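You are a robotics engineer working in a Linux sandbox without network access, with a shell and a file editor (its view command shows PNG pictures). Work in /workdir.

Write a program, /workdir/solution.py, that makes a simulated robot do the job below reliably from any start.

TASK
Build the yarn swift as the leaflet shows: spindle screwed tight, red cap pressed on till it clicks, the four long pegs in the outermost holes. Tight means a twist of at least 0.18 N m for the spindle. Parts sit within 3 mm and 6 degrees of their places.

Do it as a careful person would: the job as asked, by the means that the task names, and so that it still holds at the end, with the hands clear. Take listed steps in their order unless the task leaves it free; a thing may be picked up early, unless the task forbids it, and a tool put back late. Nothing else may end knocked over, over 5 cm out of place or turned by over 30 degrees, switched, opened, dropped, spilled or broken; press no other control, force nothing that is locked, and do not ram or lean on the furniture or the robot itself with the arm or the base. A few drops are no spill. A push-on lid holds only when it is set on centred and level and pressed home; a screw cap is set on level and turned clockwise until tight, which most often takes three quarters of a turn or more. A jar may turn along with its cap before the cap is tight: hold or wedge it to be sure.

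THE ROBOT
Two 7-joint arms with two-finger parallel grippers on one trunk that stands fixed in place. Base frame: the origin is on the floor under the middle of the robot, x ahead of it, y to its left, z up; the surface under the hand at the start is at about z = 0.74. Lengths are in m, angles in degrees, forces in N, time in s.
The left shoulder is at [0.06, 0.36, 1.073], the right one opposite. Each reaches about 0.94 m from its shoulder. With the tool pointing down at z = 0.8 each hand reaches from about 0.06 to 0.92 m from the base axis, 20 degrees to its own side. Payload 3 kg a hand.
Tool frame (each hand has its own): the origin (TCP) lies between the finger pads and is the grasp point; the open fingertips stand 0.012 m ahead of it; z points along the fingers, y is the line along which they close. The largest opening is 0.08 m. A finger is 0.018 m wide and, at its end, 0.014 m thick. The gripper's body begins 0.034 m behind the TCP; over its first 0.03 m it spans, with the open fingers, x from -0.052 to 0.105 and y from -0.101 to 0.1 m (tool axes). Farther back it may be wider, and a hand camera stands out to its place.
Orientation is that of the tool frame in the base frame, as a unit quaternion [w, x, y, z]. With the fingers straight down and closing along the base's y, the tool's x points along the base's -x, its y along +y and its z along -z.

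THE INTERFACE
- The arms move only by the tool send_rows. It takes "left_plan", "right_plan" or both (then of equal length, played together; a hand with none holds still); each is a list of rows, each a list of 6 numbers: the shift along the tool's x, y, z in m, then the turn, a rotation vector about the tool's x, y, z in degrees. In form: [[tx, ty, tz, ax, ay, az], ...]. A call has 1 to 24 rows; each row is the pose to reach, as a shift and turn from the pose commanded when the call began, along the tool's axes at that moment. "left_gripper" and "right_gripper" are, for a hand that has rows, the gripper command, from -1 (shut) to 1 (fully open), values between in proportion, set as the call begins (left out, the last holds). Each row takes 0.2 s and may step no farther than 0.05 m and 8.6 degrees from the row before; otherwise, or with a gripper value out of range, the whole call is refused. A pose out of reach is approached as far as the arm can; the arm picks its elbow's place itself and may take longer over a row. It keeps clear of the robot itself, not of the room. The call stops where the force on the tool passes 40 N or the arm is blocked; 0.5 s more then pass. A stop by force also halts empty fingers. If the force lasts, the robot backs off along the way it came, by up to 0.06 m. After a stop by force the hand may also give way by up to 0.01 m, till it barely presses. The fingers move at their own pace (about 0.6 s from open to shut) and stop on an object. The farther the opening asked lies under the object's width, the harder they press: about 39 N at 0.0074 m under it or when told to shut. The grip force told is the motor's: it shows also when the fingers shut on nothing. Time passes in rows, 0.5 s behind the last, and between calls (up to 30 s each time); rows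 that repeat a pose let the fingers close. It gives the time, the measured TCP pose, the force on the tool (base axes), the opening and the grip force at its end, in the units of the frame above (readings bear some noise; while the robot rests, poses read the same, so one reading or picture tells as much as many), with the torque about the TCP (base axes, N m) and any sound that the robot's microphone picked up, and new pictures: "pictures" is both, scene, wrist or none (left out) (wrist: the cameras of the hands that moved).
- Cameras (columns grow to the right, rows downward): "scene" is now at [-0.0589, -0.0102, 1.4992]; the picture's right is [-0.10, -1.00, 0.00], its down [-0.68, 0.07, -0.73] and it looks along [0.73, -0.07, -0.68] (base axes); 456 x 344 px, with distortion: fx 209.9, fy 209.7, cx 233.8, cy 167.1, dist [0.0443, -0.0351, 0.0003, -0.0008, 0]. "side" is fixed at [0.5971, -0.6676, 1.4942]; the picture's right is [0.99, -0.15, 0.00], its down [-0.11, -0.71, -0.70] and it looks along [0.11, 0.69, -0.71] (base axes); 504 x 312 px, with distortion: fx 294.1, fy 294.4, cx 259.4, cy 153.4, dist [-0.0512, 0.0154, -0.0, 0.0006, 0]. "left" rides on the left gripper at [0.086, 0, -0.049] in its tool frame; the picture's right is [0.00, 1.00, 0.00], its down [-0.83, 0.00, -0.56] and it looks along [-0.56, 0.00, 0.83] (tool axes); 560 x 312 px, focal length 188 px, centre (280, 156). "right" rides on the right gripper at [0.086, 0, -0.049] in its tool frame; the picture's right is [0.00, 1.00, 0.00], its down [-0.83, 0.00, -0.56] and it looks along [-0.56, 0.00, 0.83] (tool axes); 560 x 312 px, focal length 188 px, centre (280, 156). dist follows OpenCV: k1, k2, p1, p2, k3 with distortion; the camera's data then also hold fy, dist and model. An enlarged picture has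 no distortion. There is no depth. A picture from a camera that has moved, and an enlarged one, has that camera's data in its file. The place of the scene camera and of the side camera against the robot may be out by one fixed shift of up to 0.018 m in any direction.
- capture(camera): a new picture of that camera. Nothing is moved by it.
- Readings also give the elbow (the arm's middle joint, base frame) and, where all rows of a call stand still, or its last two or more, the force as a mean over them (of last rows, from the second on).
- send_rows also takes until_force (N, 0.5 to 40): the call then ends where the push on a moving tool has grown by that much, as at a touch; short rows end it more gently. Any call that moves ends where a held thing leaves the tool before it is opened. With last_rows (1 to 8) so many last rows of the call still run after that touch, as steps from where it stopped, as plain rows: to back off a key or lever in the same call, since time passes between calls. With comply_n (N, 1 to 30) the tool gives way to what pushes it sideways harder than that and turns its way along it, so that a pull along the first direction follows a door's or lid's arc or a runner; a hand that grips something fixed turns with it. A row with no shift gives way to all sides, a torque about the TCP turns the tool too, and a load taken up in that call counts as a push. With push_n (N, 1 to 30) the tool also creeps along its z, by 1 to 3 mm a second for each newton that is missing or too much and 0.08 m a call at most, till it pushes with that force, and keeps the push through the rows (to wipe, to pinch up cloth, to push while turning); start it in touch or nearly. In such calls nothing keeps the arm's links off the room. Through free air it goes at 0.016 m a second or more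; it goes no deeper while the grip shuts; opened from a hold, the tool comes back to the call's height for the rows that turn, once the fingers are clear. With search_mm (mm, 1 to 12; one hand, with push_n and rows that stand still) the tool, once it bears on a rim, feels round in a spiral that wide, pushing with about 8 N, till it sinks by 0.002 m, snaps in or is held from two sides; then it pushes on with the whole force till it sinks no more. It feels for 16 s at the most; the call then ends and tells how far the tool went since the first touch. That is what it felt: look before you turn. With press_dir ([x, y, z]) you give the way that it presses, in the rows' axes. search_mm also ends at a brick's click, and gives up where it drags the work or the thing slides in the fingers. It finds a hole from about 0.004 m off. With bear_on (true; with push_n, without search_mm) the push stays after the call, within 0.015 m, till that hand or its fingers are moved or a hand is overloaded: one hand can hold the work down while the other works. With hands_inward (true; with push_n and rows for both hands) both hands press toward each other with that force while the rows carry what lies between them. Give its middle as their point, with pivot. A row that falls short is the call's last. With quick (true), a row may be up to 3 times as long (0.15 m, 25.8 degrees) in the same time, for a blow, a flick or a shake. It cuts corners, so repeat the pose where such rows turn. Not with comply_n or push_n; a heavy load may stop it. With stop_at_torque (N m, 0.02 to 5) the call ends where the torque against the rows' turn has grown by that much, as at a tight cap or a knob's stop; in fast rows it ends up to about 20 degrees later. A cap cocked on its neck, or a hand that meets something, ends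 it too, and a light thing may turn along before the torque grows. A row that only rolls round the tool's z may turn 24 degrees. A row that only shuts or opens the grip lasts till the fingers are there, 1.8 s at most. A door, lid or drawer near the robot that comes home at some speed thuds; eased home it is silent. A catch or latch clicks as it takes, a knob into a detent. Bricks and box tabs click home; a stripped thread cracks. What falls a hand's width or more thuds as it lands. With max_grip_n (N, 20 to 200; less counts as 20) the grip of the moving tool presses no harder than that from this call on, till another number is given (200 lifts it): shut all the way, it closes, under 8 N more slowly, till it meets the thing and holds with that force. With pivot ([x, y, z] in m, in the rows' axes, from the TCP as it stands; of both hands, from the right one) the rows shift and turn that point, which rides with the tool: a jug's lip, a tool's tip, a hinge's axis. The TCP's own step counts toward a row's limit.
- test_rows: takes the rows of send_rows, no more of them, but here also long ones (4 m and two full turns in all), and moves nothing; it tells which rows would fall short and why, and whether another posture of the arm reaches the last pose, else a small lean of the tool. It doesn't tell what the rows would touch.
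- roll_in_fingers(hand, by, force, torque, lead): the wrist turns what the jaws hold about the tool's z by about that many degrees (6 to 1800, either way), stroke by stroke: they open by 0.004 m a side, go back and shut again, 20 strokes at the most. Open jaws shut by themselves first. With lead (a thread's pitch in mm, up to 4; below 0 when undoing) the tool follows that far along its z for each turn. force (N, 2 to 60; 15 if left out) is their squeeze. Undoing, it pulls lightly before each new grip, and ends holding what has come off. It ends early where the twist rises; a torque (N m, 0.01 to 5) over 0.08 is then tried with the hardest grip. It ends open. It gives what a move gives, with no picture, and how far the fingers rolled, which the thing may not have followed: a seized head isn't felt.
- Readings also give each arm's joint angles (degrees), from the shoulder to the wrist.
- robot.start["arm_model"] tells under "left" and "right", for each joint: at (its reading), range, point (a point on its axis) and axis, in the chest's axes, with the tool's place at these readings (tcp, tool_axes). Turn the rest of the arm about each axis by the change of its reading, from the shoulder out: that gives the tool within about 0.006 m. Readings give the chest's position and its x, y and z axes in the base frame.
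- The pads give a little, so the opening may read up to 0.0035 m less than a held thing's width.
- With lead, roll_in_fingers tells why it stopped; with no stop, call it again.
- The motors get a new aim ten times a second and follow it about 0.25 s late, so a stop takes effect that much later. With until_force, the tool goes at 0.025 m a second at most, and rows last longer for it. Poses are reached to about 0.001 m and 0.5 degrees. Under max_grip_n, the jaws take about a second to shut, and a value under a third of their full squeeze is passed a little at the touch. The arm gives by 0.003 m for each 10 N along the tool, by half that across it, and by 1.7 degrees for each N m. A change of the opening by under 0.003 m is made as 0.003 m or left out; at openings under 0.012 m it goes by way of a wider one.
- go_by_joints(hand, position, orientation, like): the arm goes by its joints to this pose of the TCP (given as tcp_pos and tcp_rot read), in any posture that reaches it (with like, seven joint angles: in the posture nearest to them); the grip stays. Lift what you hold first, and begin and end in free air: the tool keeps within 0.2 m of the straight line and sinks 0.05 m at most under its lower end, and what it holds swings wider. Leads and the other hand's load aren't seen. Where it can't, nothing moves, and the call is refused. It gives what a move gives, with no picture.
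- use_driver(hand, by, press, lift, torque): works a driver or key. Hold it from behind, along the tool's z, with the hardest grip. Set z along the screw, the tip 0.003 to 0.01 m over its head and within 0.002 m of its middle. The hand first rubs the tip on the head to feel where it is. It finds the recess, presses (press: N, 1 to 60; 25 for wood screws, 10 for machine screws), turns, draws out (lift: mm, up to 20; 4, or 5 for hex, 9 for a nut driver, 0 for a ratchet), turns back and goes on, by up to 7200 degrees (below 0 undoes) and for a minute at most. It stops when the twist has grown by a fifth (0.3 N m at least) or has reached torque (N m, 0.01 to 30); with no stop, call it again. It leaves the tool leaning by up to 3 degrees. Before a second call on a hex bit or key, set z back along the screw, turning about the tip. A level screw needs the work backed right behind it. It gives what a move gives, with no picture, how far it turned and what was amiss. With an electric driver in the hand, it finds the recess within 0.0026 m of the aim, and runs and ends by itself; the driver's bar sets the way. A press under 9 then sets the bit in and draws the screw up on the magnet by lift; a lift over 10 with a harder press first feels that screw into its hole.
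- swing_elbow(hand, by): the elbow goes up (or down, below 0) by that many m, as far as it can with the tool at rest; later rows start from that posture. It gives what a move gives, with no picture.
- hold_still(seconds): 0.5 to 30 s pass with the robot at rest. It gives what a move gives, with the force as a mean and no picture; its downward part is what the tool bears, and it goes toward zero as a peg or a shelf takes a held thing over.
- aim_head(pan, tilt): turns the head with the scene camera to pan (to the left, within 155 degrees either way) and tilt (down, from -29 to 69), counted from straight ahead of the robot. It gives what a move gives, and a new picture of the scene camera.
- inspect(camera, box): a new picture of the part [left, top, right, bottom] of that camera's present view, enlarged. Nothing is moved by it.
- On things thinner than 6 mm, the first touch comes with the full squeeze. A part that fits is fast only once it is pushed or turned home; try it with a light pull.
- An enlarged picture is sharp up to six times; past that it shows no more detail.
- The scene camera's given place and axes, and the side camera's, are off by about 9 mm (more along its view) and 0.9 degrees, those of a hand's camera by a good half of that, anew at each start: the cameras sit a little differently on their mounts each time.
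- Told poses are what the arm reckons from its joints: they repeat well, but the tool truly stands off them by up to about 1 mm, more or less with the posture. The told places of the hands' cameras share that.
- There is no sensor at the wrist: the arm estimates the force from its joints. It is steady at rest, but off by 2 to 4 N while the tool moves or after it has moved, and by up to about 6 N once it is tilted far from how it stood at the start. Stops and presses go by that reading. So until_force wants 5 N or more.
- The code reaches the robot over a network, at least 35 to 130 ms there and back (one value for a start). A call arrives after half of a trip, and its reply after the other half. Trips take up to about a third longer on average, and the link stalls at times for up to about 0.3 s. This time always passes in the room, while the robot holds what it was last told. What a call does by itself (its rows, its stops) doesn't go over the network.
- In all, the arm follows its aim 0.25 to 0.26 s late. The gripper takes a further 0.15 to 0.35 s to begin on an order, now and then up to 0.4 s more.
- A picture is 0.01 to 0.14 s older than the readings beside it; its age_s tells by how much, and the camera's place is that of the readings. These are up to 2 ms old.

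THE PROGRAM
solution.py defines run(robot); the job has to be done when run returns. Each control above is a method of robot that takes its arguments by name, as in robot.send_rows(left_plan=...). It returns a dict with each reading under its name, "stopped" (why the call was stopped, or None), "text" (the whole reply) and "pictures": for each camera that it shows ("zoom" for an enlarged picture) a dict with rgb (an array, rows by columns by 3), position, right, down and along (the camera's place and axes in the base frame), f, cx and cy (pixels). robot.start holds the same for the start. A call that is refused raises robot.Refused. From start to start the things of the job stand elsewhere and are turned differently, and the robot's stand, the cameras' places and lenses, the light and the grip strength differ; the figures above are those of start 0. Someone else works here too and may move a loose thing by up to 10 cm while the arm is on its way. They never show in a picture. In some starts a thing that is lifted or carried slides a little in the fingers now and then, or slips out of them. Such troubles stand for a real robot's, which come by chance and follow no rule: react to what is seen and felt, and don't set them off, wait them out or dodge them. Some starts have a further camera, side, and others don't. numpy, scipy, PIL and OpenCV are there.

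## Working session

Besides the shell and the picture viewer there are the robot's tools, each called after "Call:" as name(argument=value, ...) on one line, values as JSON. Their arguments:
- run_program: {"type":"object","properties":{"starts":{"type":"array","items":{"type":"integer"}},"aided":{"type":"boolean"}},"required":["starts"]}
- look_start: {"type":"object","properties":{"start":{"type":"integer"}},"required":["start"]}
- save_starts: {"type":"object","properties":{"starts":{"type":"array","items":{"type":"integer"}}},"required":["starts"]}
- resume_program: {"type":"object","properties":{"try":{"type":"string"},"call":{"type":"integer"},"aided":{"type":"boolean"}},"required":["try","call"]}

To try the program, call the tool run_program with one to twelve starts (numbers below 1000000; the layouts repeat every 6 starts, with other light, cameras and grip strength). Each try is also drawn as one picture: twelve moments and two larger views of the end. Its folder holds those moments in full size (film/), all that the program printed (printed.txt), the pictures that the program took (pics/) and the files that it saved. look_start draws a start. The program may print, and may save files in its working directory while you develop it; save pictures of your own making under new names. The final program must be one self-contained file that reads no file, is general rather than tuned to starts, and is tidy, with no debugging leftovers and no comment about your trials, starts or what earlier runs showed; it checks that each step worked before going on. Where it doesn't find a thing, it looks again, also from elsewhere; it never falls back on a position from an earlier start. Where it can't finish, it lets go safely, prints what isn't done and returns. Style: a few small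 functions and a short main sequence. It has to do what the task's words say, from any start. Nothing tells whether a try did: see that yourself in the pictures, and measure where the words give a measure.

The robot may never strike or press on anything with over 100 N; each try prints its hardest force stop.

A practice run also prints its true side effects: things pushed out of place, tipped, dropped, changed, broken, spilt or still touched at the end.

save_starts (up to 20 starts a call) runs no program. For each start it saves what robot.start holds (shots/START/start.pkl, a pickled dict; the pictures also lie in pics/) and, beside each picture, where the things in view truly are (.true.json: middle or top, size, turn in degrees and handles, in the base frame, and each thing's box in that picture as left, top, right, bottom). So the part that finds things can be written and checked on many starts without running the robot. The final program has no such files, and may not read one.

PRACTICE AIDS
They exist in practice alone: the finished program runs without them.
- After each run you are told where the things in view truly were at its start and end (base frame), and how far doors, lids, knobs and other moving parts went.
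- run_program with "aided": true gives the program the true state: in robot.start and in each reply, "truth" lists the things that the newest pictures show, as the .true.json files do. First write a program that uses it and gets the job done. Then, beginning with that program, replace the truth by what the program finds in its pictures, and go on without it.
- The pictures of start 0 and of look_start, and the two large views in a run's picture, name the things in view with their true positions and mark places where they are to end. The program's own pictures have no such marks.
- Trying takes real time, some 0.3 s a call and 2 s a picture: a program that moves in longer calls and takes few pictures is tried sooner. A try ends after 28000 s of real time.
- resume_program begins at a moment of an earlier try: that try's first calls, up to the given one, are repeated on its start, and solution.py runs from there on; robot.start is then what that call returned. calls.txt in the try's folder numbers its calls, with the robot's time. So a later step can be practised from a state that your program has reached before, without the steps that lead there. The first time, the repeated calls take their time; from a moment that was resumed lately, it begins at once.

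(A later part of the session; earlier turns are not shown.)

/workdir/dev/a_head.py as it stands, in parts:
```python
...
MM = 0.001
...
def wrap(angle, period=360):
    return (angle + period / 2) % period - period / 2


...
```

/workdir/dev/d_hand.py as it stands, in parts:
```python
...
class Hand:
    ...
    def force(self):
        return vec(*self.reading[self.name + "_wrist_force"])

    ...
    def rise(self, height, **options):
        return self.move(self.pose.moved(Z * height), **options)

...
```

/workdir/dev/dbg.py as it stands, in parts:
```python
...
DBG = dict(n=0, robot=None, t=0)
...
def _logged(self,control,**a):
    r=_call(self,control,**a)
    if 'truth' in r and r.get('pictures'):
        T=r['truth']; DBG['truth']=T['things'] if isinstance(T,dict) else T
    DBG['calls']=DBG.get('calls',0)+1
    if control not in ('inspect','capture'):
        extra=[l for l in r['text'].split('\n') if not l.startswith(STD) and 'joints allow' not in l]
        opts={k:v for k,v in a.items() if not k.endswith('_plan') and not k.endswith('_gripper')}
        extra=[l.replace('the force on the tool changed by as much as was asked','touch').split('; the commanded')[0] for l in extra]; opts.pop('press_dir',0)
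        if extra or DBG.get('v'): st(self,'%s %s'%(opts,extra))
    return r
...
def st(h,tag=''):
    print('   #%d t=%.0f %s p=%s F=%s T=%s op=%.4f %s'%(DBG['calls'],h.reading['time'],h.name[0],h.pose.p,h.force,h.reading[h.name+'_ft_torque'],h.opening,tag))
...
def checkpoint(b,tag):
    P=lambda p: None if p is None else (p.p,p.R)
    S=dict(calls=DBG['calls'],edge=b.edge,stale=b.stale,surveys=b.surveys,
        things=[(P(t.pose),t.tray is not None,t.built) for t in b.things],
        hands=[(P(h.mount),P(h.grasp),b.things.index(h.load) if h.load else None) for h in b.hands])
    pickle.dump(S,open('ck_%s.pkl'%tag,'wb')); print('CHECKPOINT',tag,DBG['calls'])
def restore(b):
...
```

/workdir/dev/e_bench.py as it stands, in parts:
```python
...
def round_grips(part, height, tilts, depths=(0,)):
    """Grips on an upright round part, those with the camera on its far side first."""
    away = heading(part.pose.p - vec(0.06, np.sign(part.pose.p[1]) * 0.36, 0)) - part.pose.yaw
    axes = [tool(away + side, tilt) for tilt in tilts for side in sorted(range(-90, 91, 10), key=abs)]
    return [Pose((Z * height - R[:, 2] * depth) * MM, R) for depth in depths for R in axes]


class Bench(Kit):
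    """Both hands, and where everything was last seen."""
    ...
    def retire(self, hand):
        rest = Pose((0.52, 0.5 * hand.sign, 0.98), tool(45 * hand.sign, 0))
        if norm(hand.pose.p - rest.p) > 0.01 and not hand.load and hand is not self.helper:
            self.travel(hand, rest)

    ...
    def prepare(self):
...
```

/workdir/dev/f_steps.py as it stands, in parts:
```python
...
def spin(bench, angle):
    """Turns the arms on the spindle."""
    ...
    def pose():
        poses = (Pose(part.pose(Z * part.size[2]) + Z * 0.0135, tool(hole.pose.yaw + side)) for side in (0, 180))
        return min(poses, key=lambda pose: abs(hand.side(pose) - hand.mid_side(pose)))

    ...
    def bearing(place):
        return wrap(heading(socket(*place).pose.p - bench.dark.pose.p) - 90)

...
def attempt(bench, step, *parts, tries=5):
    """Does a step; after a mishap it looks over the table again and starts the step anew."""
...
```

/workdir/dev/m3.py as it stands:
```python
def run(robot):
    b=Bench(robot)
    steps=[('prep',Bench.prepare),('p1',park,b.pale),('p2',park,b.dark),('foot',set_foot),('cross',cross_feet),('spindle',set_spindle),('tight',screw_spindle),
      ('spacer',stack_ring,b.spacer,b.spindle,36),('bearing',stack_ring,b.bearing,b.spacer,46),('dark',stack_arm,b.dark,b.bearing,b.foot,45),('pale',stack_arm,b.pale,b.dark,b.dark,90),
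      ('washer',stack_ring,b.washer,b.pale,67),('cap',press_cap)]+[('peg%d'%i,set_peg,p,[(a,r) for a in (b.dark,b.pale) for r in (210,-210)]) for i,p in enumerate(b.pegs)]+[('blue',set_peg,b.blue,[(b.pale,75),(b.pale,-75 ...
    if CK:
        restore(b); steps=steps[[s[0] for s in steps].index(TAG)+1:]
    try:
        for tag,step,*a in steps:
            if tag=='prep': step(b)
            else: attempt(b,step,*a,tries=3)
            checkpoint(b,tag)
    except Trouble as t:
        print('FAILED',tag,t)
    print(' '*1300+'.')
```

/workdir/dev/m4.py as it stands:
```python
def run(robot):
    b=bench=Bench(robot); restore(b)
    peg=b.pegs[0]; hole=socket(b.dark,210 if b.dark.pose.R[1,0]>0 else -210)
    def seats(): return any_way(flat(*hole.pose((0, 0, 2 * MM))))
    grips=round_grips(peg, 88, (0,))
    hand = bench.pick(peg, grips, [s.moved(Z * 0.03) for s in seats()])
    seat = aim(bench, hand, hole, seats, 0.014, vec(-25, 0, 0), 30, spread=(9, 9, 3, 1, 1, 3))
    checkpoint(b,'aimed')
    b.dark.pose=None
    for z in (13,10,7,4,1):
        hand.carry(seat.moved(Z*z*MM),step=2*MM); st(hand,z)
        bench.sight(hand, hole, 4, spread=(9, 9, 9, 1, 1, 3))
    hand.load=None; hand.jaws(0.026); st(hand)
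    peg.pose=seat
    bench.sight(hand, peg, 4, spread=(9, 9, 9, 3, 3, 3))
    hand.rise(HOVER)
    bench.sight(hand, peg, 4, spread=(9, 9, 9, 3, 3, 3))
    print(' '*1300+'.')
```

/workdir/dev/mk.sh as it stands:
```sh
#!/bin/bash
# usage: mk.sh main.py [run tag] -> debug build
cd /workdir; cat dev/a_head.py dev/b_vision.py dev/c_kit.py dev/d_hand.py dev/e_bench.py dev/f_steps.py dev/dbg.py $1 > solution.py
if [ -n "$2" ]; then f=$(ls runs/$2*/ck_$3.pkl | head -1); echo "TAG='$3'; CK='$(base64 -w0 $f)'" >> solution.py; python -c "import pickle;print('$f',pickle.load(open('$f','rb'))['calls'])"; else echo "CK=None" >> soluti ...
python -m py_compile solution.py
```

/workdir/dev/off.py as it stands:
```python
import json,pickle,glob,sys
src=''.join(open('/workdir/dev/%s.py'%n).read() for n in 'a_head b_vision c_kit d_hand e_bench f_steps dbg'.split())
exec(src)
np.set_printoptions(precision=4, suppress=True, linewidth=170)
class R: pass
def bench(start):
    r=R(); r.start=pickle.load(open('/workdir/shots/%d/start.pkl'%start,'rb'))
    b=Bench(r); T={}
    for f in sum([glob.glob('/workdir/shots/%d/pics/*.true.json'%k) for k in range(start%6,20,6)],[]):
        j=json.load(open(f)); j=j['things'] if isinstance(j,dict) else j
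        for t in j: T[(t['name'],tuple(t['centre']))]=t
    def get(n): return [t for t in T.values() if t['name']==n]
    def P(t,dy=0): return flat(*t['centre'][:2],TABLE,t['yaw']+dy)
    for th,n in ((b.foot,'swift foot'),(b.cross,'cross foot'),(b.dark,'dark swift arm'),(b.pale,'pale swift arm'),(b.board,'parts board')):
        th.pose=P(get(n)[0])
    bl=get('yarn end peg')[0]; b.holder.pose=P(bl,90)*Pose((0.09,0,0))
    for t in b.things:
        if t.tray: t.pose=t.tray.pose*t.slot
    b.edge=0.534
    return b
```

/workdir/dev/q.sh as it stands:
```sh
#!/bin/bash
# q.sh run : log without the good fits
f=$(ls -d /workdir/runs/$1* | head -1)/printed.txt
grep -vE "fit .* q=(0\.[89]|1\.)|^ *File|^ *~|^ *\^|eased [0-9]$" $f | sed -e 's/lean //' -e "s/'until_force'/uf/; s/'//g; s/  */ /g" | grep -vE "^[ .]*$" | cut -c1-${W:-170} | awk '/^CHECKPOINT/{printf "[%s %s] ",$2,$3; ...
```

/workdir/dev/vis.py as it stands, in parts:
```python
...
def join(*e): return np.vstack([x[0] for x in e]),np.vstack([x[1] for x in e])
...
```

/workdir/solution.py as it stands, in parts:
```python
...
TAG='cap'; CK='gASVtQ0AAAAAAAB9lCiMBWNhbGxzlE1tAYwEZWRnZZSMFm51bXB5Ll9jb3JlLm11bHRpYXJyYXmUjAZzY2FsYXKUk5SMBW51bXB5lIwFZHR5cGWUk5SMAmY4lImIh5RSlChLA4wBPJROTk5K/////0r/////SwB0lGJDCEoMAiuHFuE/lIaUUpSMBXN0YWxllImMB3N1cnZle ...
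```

```bash
cd /workdir; dev/q.sh 042 | head -44
```

```text
 fit 5 hole in the dark arm q=0.79 (0.6095 0.1713 0.7911 yaw 110.85 0.23) 
 push 19:0 17:0 14:-1 12:1 10:2 9:4 7:5 4:3 2:3 -0:4 -1:7 -2:12 -2:18 -2:21 -2:25
[peg0 419]  #438 t=755 l p=[0.8788 0.0555 0.8996] F=[-1. 0.2 -0.4] T=[-0.03, -0.11, -0.13] op=0.0136 {} [left hand out of reach, approached as far as the arm can: row 1 (row 1: the 
 #442 t=760 l p=[0.8789 0.0549 0.8975] F=[-2.1 0.7 1.1] T=[-0.1, -0.11, -0.27] op=0.0136 {} [left hand out of reach, approached as far as the arm can: row 1 (row 1: the a
 #446 t=763 l p=[0.8778 0.0559 0.895 ] F=[-0.5 0.3 0. ] T=[0.08, -0.17, -0.16] op=0.0136 {} [left hand out of reach, approached as far as the arm can: row 1 (row 1: the a
 #448 t=765 l p=[0.8785 0.0555 0.8941] F=[0.1 1.8 2.1] T=[0.05, -0.01, -0.01] op=0.0136 {} [left hand out of reach, approached as far as the arm can: row 1 (row 1: the ar
 #450 t=767 l p=[0.8784 0.0554 0.8943] F=[0. 2.3 2.6] T=[-0.27, -0.07, -0.06] op=0.0136 {} [left hand out of reach, approached as far as the arm can: row 1 (row 1: the ar
 #454 t=771 l p=[0.8782 0.0548 0.8942] F=[-1.9 2. 6.4] T=[0.02, 0.06, -0.28] op=0.0136 {} [left hand out of reach, approached as far as the arm can: row 1 (row 1: the arm
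 #458 t=777 l p=[0.8782 0.0548 0.8939] F=[-1.7 2. 9.2] T=[0.11, 0.09, -0.22] op=0.0136 {} [left hand out of reach, approached as far as the arm can: row 1 (row 1: the arm
 #460 t=778 l p=[0.8778 0.055 0.8943] F=[-1.9 2.8 9.5] T=[-0.02, 0.06, -0.35] op=0.0136 {} [left hand out of reach, approached as far as the arm can: row 1 (row 1: the ar
 #462 t=780 l p=[0.8779 0.0546 0.8937] F=[-2.4 3. 12.6] T=[0.09, 0.05, -0.33] op=0.0136 {} [left hand out of reach, approached as far as the arm can: row 1 (row 1: the ar
 #464 t=782 l p=[0.8782 0.0551 0.8934] F=[-0.9 1.5 12.5] T=[0.25, -0.17, -0.34] op=0.0136 {} [left hand out of reach, approached as far as the arm can: row 1 (row 1: the 
 #466 t=783 l p=[0.8781 0.0553 0.8934] F=[-1.4 1.8 12. ] T=[0.13, -0.24, -0.19] op=0.0136 {} [left hand out of reach, approached as far as the arm can: row 1 (row 1: the 
 #468 t=785 l p=[0.8781 0.055 0.8935] F=[ 0. 3. 15.1] T=[0.05, -0.11, -0.1] op=0.0136 {} [left hand out of reach, approached as far as the arm can: row 1 (row 1: the arm 
 #470 t=787 l p=[0.8781 0.0551 0.8935] F=[ 1. 2.7 15.4] T=[0.06, -0.22, -0.05] op=0.0136 {} [left hand out of reach, approached as far as the arm can: row 1 (row 1: the a
 #472 t=788 l p=[0.8778 0.0551 0.8939] F=[ 2.7 3.3 15.2] T=[0.15, -0.21, -0.15] op=0.0136 {} [left hand out of reach, approached as far as the arm can: row 1 (row 1: the 
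 #474 t=790 l p=[0.8777 0.0552 0.8941] F=[ 2. 3.6 17.1] T=[0.03, -0.04, -0.37] op=0.0136 {} [left hand out of reach, approached as far as the arm can: row 1 (row 1: the a
 #476 t=792 l p=[0.8776 0.0552 0.894 ] F=[ 1.9 3.7 17. ] T=[0.03, -0.02, -0.37] op=0.0136 {} [left hand out of reach, approached as far as the arm can: row 1 (row 1: the 
 #478 t=794 l p=[0.8775 0.0548 0.8935] F=[ 1.1 1.6 18.9] T=[0.01, 0.09, -0.28] op=0.0136 {} [left hand out of reach, approached as far as the arm can: row 1 (row 1: the a
 #480 t=795 l p=[0.8774 0.055 0.8931] F=[-0.1 2.1 19.5] T=[0.04, 0.2, -0.28] op=0.0136 {} [left hand out of reach, approached as far as the arm can: row 1 (row 1: the arm
 #482 t=797 l p=[0.8774 0.0548 0.8934] F=[-0.6 2. 19.8] T=[0.03, 0.14, -0.31] op=0.0136 {} [left hand out of reach, approached as far as the arm can: row 1 (row 1: the ar
 #484 t=799 l p=[0.8773 0.0552 0.8937] F=[-0.3 1.1 20.4] T=[0.1, 0.08, -0.23] op=0.0136 {} [left hand out of reach, approached as far as the arm can: row 1 (row 1: the ar
 #486 t=800 l p=[0.8772 0.0553 0.8936] F=[-0.8 1. 22.1] T=[0.05, 0.04, -0.17] op=0.0136 {} [left hand out of reach, approached as far as the arm can: row 1 (row 1: the ar
 #488 t=803 l p=[0.8772 0.0551 0.8932] F=[ 0.1 1.8 23.8] T=[-0.08, 0.11, -0.22] op=0.0136 {} [left hand out of reach, approached as far as the arm can: row 1 (row 1: the 
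 #490 t=804 l p=[0.877 0.0551 0.8932] F=[-0.7 3.5 25.2] T=[-0.04, 0.17, -0.23] op=0.0136 {} [left hand out of reach, approached as far as the arm can: row 1 (row 1: the a
 #492 t=806 l p=[0.8771 0.0551 0.8934] F=[-1. 2.8 26.4] T=[-0.06, 0.23, -0.26] op=0.0136 {} [left hand out of reach, approached as far as the arm can: row 1 (row 1: the a
 #494 t=808 l p=[0.8769 0.0554 0.8934] F=[ 0.1 1.5 25.3] T=[0.15, 0.25, -0.05] op=0.0136 {} [left hand out of reach, approached as far as the arm can: row 1 (row 1: the a
 #496 t=810 l p=[0.877 0.0553 0.8937] F=[ 0.7 0.9 27.1] T=[0.2, 0.33, -0.15] op=0.0136 {} [left hand out of reach, approached as far as the arm can: row 1 (row 1: the arm
 push 19:0 19:-0 17:1 17:1 15:0 14:0 14:2 14:3 13:7 13:6 13:10 13:10 13:10 13:13 13:13 13:12 13:16 13:16 13:16 13:17 13:19 13:19 13:20 13:20 13:21 13:23 13:25 13:26 12:26
 #504 t=818 r p=[ 0.4893 -0.103 0.8462] F=[-1.7 1.3 -1.8] T=[-0.13, -0.28, -0.02] op=0.0000 {} [heard: pop]
set_peg: the skein peg 2 does not go into its hole
 #517 t=833 l p=[0.8777 0.058 0.897 ] F=[-0.8 0.8 0.7] T=[-0.01, -0.17, -0.02] op=0.0136 {} [left hand out of reach, approached as far as the arm can: row 1 (row 1: the a
 #521 t=837 l p=[0.877 0.0589 0.8945] F=[-1. 1.8 1.1] T=[-0.02, 0.24, -0.17] op=0.0136 {} [left hand out of reach, approached as far as the arm can: row 1 (row 1: the arm
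 #525 t=841 l p=[0.8763 0.0587 0.893 ] F=[-0.1 1.4 3.9] T=[-0.06, 0.1, -0.04] op=0.0136 {} [left hand out of reach, approached as far as the arm can: row 1 (row 1: the ar
 #529 t=844 l p=[0.8771 0.0581 0.8932] F=[-0.8 0.7 6. ] T=[0.07, 0.08, -0.02] op=0.0136 {} [left hand out of reach, approached as far as the arm can: row 1 (row 1: the ar
 #533 t=848 l p=[0.877 0.0581 0.893 ] F=[-0.5 2.4 9.3] T=[0.02, 0.09, 0.02] op=0.0136 {} [left hand out of reach, approached as far as the arm can: row 1 (row 1: the arm 
 #537 t=852 l p=[0.8773 0.0583 0.893 ] F=[-1.5 0.9 12.9] T=[-0.1, 0.07, 0.03] op=0.0136 {} [left hand out of reach, approached as far as the arm can: row 1 (row 1: the ar
 #541 t=855 l p=[0.8773 0.0574 0.8929] F=[-1.9 1.1 16.4] T=[-0.2, 0.1, -0.17] op=0.0136 {} [left hand out of reach, approached as far as the arm can: row 1 (row 1: the ar
 #545 t=859 l p=[0.8777 0.0584 0.8927] F=[-0.9 1.7 19.2] T=[-0.3, 0.41, -0.09] op=0.0136 {} [left hand out of reach, approached as far as the arm can: row 1 (row 1: the a
 #549 t=862 l p=[0.8778 0.0582 0.8926] F=[-1.7 2.8 22.1] T=[-0.06, 0.18, -0.24] op=0.0136 {} [left hand out of reach, approached as far as the arm can: row 1 (row 1: the 
 #553 t=866 l p=[0.8776 0.0584 0.8924] F=[ 0.1 2.2 24.5] T=[0.09, -0.12, -0.31] op=0.0136 {} [left hand out of reach, approached as far as the arm can: row 1 (row 1: the 
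 #557 t=870 l p=[0.8774 0.0588 0.8924] F=[ 2. 1.6 26.4] T=[0.13, -0.06, -0.15] op=0.0136 {} [left hand out of reach, approached as far as the arm can: row 1 (row 1: the a
 push 19:0 17:-0 17:-0 14:0 14:-0 12:3 14:4 13:5 13:6 12:8 13:9 13:12 13:13 12:15 13:16 12:18 13:18 12:21 13:20 12:24 12:24 12:26 12:26 12:29
set_peg: the skein peg 2 does not go into its hole
```

```bash
cd /workdir; ls runs | tail -3; sed -n '/^def spin/,$p' dev/f_steps.py; cat dev/t_reach.py | head -30; sed -n 1,40p dev/kin.py
```

```text
040_start2
041_start2
042_start2
def spin(bench, angle):
    """Turns the arms on the spindle."""
    def arc(arm, grip):
        return [arm.pose.moved(0, Z * a) * grip for a in np.linspace(0, angle, 2 + int(abs(angle) / 4))]

    ways = [(hand, arm, grip) for grip in bar_grips((100,), (0, 15, -15)) for arm in (bench.dark, bench.pale)
            for hand in reversed(bench.hands)
            if bench.admits(hand, arm.pose * grip, arm) and all(hand.reaches(p.moved(p.p / 50)) for p in arc(arm, grip))]
    if not ways:
        raise Trouble("no way to turn the arms")
    hand, arm, grip = ways[0]
    bench.make_way(hand)
    bench.travel(hand, (arm.pose * grip).moved(Z * HOVER), 0.042)
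    bench.sight(hand, arm, 4, 8)
    bench.close_on(hand, arm, grip)
    hand.follow(arc(arm, arm.pose.inverse() * hand.pose), until_force=12)
    bench.place(arm, flat(*arm.pose.p, (hand.pose * grip.inverse()).yaw))
    hand.jaws(0.042)
    hand.rise(HOVER, step=0.02)
    bench.sight(hand, arm, 4, 5)


def socket(arm, radius):
    """The stretch of an arm round one of its holes."""
    def outline(eye):
        edges = arm.outline(eye + X * radius) - vec(radius, 0, 0, 0, 0, 0)
        return edges[np.abs(edges[:, 0]) < 50]

    hole = Thing(f"hole in the {arm.name}", (40, 30, 16), arm.colours, outline)
    hole.pose, hole.whole = arm.pose * Pose(X * radius * MM), arm
    return hole


def peg_in(bench, hole):
    return next((p for p in bench.rotor if p.is_round and p.built and norm(p.pose.p - hole.pose.p) < 0.03), None)


def brace(bench, hole):
    """Sets the right hand's shut fingers just over this end of an arm, or over its peg, so that it cannot rise."""
    hand, part = bench.hands[0], peg_in(bench, hole) or hole

    def pose():
        poses = (Pose(part.pose(Z * part.size[2]) + Z * 0.0135, tool(hole.pose.yaw + side)) for side in (0, 180))
        return min(poses, key=lambda pose: abs(hand.side(pose) - hand.mid_side(pose)))

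    bench.travel(hand, pose().moved(Z * 0.05), 0.05)
    bench.sight(hand, part, 8, 2, (9, 9, 1, 2, 2, 3))
    hand.jaws(0)
    hand.move(pose().moved(Z * 0.008))
    hand.move(pose(), step=0.002)
    bench.helper = hand


def push_home(hand, helper, seat):
    """Pushes the peg into its hole in small steps, while the helper keeps the arm level."""
    stop, free = helper.pose.moved(-Z * MM), hand.force[2]
    log = []  # DEBUG
    for _ in range(30):
        height, push = (hand.pose * hand.grasp).p[2] - seat.p[2], hand.force[2] - free
        log.append("%.0f:%.0f" % (height / MM, push))  # DEBUG
        if push > (28 if height > -2 * MM else 13) or height < -7 * MM:
            break
        hand.carry(seat.moved(Z * (height - 2.5 * MM)))
        helper.move(stop)
    print("   push", *log)  # DEBUG
    for _ in range(int(push / 8)):
        for either in (hand, helper):
            either.rise(2.4 * MM)
    helper.rise(0.03, step=4 * MM)
    if height > MM:
        hand.rise(0.02, step=4 * MM)
        raise Trouble(f"the {hand.load.name} does not go into its hole")


def set_peg(bench, peg, places):
    """Pushes the peg into the nearest of these holes that is still free."""
    def seats():
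        return [seat for seat in any_way(flat(*hole.pose(Z * 2 * MM)))
                if not hand or abs((seat * hand.grasp.inverse()).R[:, 1] @ hole.pose.R[:, 0]) < 0.1]

    def bearing(place):
        return wrap(heading(socket(*place).pose.p - bench.dark.pose.p) - 90)

    arm, radius = min((p for p in places if not peg_in(bench, socket(*p))), key=lambda p: abs(bearing(p)))
    if abs(bearing((arm, radius))) > 75:
        spin(bench, -np.sign(bearing((arm, radius))) * 90)
    brace(bench, socket(arm, -np.sign(radius) * 210))
    hand, hole, grips = None, socket(arm, radius), round_grips(peg, peg.size[2] / MM - 16, (0, 15, 30))
    hand = bench.pick(peg, grips, [s.moved(Z * 0.03) for s in seats()])
    seat = flat(*peg.pose.p[:2], hole.pose.p[2] + 2 * MM, peg.pose.yaw)
    if norm(peg.pose.p - seat.p) > 0.014 or norm(seat.p - hole.pose.p) > 0.008:
        seat = aim(bench, hand, hole, seats, 0.014, vec(-25, 0, 0), 30, spread=(9, 9, 3, 1, 1, 3))
    helper, bench.helper = bench.helper, None
    push_home(hand, helper, seat)
    let_go(bench, hand, seat)


def attempt(bench, step, *parts, tries=5):
    """Does a step; after a mishap it looks over the table again and starts the step anew."""
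    for left in reversed(range(tries)):
        try:
            if bench.stale:
                bench.survey()
            return step(bench, *parts)
        except Trouble as trouble:
            print(f"{step.__name__}: {trouble}")
            bench.stale = isinstance(trouble, Lost)
            if not left:
                raise
import sys,pickle,time; sys.path.insert(0,'dev')
for f in ('a_head','b_vision','c_kit','d_hand','e_bench','f_steps'): exec(open(f'dev/{f}.py').read())
class R: start={}
hands=[Hand(R,'right'),Hand(R,'left')]
def stretch(h,pose):
    arm=(pose((0,0,-0.207))-h.shoulder)@pose.R; return np.hypot(arm[2],norm(arm[:2])-0.088)
for s in range(6):
    T=pickle.load(open(f'runs/014_start{s}/log.pkl','rb'))['T']
    for n in ('swift foot','cross foot'):
        t=T[n][0]; P=flat(*t['centre'][:2],TABLE,t['yaw']); out=[]
        for h in hands:
            for off in (38,60,80,100,-38,-60,-80,-100):
                for tilt in (-10,0,10,20,30,40):
                    for g in bar_grips((off,),(tilt,)):
                        p=P*g; rel=h.side(p)-h.mid_side(p)
                        if abs(rel)<156: out.append((round(stretch(h,p),3),h.name[0],off,tilt,round(rel)))
        out.sort(); print(s,n,t['centre'][:2],t['yaw'],out[:3],'| first ok',[o for o in out if o[0]<.708][-1:])
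import pickle, numpy as np
s=pickle.load(open('shots/0/start.pkl','rb'))
for side in ('left','right'):
    m=s['arm_model'][side]; P=np.array(m['point']); A=np.array(m['axis'])
    print(side, np.linalg.norm(P[3]-P[0]), np.linalg.norm(P[4]-P[3]), np.array(m['tcp'])-P[5])
```

```bash
cd /workdir; python - <<'E'
p='dev/f_steps.py'; s=open(p).read()
s=s.replace("if push > (28 if height > -2 * MM else 13) or height < -7 * MM:","if push > (28 if height > 0 else 16) or height < -7 * MM:")
s=s.replace('''    for _ in range(int(push / 8)):
        for either in (hand, helper):
            either.rise(2.4 * MM)
''','''    for _ in range(8):
        if hand.force[2] - free > 5:
            hand.rise(1.5 * MM)
            helper.rise(1.5 * MM)
''')
s=s.replace('''    if abs(bearing((arm, radius))) > 75:
        spin(bench, -np.sign(bearing((arm, radius))) * 90)
''','''    if abs(bearing((arm, radius))) > 22:
        spin(bench, -bearing((arm, radius)))
''')
s=s.replace("round_grips(peg, peg.size[2] / MM - 16, (0, 15, 30))","round_grips(peg, peg.size[2] / MM - 16, (0, 15, 30))")
open(p,'w').write(s)
p='dev/dbg.py'; s=open(p).read()
s=s.replace("        if extra or DBG.get('v'): st(","        key=str(extra)[:30]; same=key==DBG.get('last') and 'reach' in key; DBG['last']=key if extra else DBG.get('last')\n        if (extra and not same) or DBG.get('v'): st(")
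open(p,'w').write(s)
E
dev/mk.sh dev/m3.py 042 peg0
```

```text
runs/042_start2/ck_peg0.pkl 419
```

Call:
resume_program(try="runs/042_start2", call=419, aided=true)

```text
start 2: the program ran to its end; ended at 1059 s after 255 calls; force stops 0; side effects: none; picture: runs/043_start2/film.png
truly, at the start (base frame, m): swift foot middle [0.833, -0.005, 0.75], turned -64.0 degrees; cross foot middle [0.805, 0.184, 0.75], turned 7.0 degrees; spacer ring middle [0.837, -0.251, 0.777], turned -79.0 degrees; bearing washer middle [0.849, -0.314, 0.774], turned -79.0 degrees; top washer middle [0.86, -0.368, 0.774], turned -79.0 degrees; dark swift arm middle [0.666, -0.098, 0.748], turned -86.0 degrees; pale swift arm middle [0.592, -0.12, 0.748], turned -92.0 degrees; skein peg middle [0.767, 0.305, 0.798], turned -56.0 degrees; skein peg middle [0.804, 0.33, 0.798], turned -56.0 degrees; skein peg middle [0.842, 0.355, 0.798], turned -56.0 degrees; skein peg middle [0.879, 0.38, 0.798], turned -56.0 degrees; yarn end peg middle [0.729, 0.28, 0.773], turned -56.0 degrees; spindle middle [0.771, -0.278, 0.786], turned -79.0 degrees; spindle cap middle [0.786, -0.357, 0.776], turned -79.0 degrees; parts board middle [0.813, -0.311, 0.758], turned -79.0 degrees
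truly, at the end (base frame, m): swift foot middle [0.684, -0.024, 0.75], turned -114.0 degrees; cross foot middle [0.684, -0.025, 0.75], turned -24.0 degrees; spacer ring middle [0.684, -0.024, 0.781], turned -65.0 degrees; top washer middle [0.684, -0.025, 0.809], turned 166.0 degrees; dark swift arm middle [0.683, -0.025, 0.799], turned -179.0 degrees; pale swift arm middle [0.684, -0.025, 0.799], turned -89.0 degrees; skein peg middle [0.892, -0.02, 0.845], turned -54.0 degrees; skein peg middle [0.688, -0.235, 0.845], turned -141.0 degrees; skein peg middle [0.474, -0.029, 0.845], turned 122.0 degrees; skein peg middle [0.679, 0.185, 0.845], turned 33.0 degrees; yarn end peg middle [0.682, 0.05, 0.82], turned 34.0 degrees; spindle middle [0.684, -0.024, 0.782], turned -108.0 degrees; spindle cap middle [0.684, -0.024, 0.825], turned -79.0 degrees; parts board middle [0.813, -0.311, 0.758], turned -79.0 degrees; peg holder middle [0.804, 0.33, 0.75], turned -56.0 degrees; leaflet middle [1.114, 0.026, 0.873], turned -83.0 degrees
 fit 22 held skein peg 4 q=0.85 (0.6832 0.1604 0.8168 yaw 119.79 lean 0.30) true [0.682, 0.16] bot 0.816 yaw 32.0 tilt 1
  fit 23 hole in the pale arm q=0.99 (0.6863 0.1857 0.7925 yaw 88.92 lean 0.34) 
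   push 19:0 17:-1 14:-0 11:0 10:3 8:4 6:5 4:6 1:5 -2:5 -3:7 -3:9 -4:15 -4:18
  fit 24 skein peg 4 q=0.94 (0.6841 0.1859 0.7943 yaw 120.00 lean 0.41) true [0.684, 0.185] bot 0.793 yaw 32.0 tilt 1
CHECKPOINT peg3 619
  fit 25 skein peg 2 q=0.81 (0.6829 -0.2364 0.7933 yaw -51.16 lean 0.94) true [0.682, -0.235] bot 0.793 yaw -142.0 tilt 1
  fit 26 yarn end peg q=0.77 (0.7301 0.2809 0.7458 yaw 33.36 lean 0.78) true [0.729, 0.28] bot 0.746 yaw -56.0 tilt 0
  fit 27 held yarn end peg q=0.84 (0.7297 0.2807 0.7469 yaw 33.38 lean 1.65) true [0.729, 0.28] bot 0.746 yaw -56.0 tilt 0
  fit 28 held yarn end peg q=0.89 (0.6857 0.0255 0.8165 yaw 120.36 lean 0.43) true [0.685, 0.025] bot 0.816 yaw 31.0 tilt 1
  fit 29 hole in the pale arm q=0.91 (0.6847 0.0508 0.7916 yaw 89.45 lean 0.03) 
   push 19:0 17:1 14:-1 12:0 11:5 10:7 8:6 5:7 3:6 -0:6 -1:10 -1:14 -1:18
  fit 30 yarn end peg q=0.80 (0.6822 0.0510 0.7932 yaw 120.02 lean 2.40) true [0.682, 0.05] bot 0.793 yaw 34.0 tilt 2
CHECKPOINT blue 674
                                                                                                                                                                                                                                                                                                                                                                                                                                                                                                                                                                                                                                                                                                                                                                                                                                                                                                                                                                                                                                                                                                                                                                                                                                                                                                                                                    .
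```

```bash
cd /workdir; dev/q.sh 043 | head -30
```

```text
 push 19:0 17:-0 14:0 12:0 10:3 8:4 6:3 3:6 0:6 -1:8 -2:11 -2:14 -2:18
[peg1 484]  push 20:0 17:-1 15:1 12:1 11:3 10:4 7:5 5:6 3:6 -0:6 -2:9 -3:11 -3:16
[peg2 548]  fit 20 skein peg 4 q=0.72 (0.8800 0.3813 0.7463 yaw 33.36 0.50) true [0.879, 0.38] bot 0.746 yaw -56.0 tilt 0
 push 19:0 17:-1 14:-0 11:0 10:3 8:4 6:5 4:6 1:5 -2:5 -3:7 -3:9 -4:15 -4:18
[peg3 619]  fit 26 yarn end peg q=0.77 (0.7301 0.2809 0.7458 yaw 33.36 0.78) true [0.729, 0.28] bot 0.746 yaw -56.0 tilt 0
 push 19:0 17:1 14:-1 12:0 11:5 10:7 8:6 5:7 3:6 -0:6 -1:10 -1:14 -1:18
[blue 674] 
```

```bash
cd /workdir; python - <<'E'
p='dev/f_steps.py'; s=open(p).read()
a=s.index('def attempt(')
open('dev/g_main.py','w').write('''

# ---------------------------------------------------------------- the job

def plan(b):
    """The steps in the leaflet's order, each with its arguments."""
    outer = [(arm, radius) for arm in (b.dark, b.pale) for radius in (210, -210)]
    return [("clear the pale arm away", park, b.pale), ("clear the dark arm away", park, b.dark),
            ("swift foot", set_foot), ("cross foot", cross_feet),
            ("spindle set in", set_spindle), ("spindle tight", screw_spindle),
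            ("spacer ring", stack_ring, b.spacer, b.spindle, 36),
            ("bearing washer", stack_ring, b.bearing, b.spacer, 46),
            ("dark arm", stack_arm, b.dark, b.bearing, b.foot, 45),
            ("pale arm", stack_arm, b.pale, b.dark, b.dark, 90),
            ("top washer", stack_ring, b.washer, b.pale, 67), ("red cap", press_cap),
            *[(peg.name, set_peg, peg, outer) for peg in b.pegs],
            ("yarn end peg", set_peg, b.blue, [(b.pale, 75), (b.pale, -75)]), ("arms between the feet", finish)]


'''+s[a:]+'''

def run(robot):
    bench = Bench(robot)
    steps = plan(bench)
    try:
        bench.prepare()
        while steps:
            attempt(bench, *steps[0][1:])
            steps.pop(0)
    except (Trouble, robot.Refused) as trouble:
        print(f"Stopped ({trouble}). Not done:", ", ".join(step[0] for step in steps))
    for hand in bench.hands:
        bench.retire(hand)
''')
s=s[:a]+'''def finish(bench):
    """Turns the arms to halfway between the feet."""
    angle = wrap(bench.foot.pose.yaw + 45 - bench.dark.pose.yaw, 90)
    if abs(angle) > 3:
        spin(bench, angle)
'''
open(p,'w').write(s)
E
cat > dev/m3.py <<'E'
TAGS='p1 p2 foot cross spindle tight spacer bearing dark pale washer cap peg0 peg1 peg2 peg3 blue finish'.split()
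def run(robot):
    b=Bench(robot); steps=list(zip(TAGS,plan(b))); tag='prep'
    try:
        if CK:
            restore(b); steps=steps[TAGS.index(TAG)+1:] if TAG in TAGS else steps
        else:
            b.prepare(); checkpoint(b,'prep')
        for tag,(name,step,*a) in steps:
            attempt(b,step,*a,tries=3)
            checkpoint(b,tag)
        for hand in b.hands: b.retire(hand)
        print('ALL DONE')
    except Trouble as t:
        print('FAILED',tag,t)
    print(' '*1300+'.')
E
sed -i 's#dev/f_steps.py dev/dbg.py#dev/f_steps.py dev/g_main.py dev/dbg.py#' dev/mk.sh; sed -i "s/f_steps dbg/f_steps g_main dbg/" dev/off.py
cat > dev/s.sh <<'E'
#!/bin/bash
# s.sh RUN : one line of events per start
for d in /workdir/runs/$1_*; do echo "== $(basename $d): $(grep -vE '^ +(fit|#|stroke|push|eased|feet)|^[ .]*$' $d/printed.txt | awk '/^CHECKPOINT/{last=$2"@"$3; next}{printf "[%s] %s; ",last,$0}' | cut -c1-${W:-700})"; done
E
chmod +x dev/s.sh; dev/mk.sh dev/m3.py
```

```text
(no output)
```

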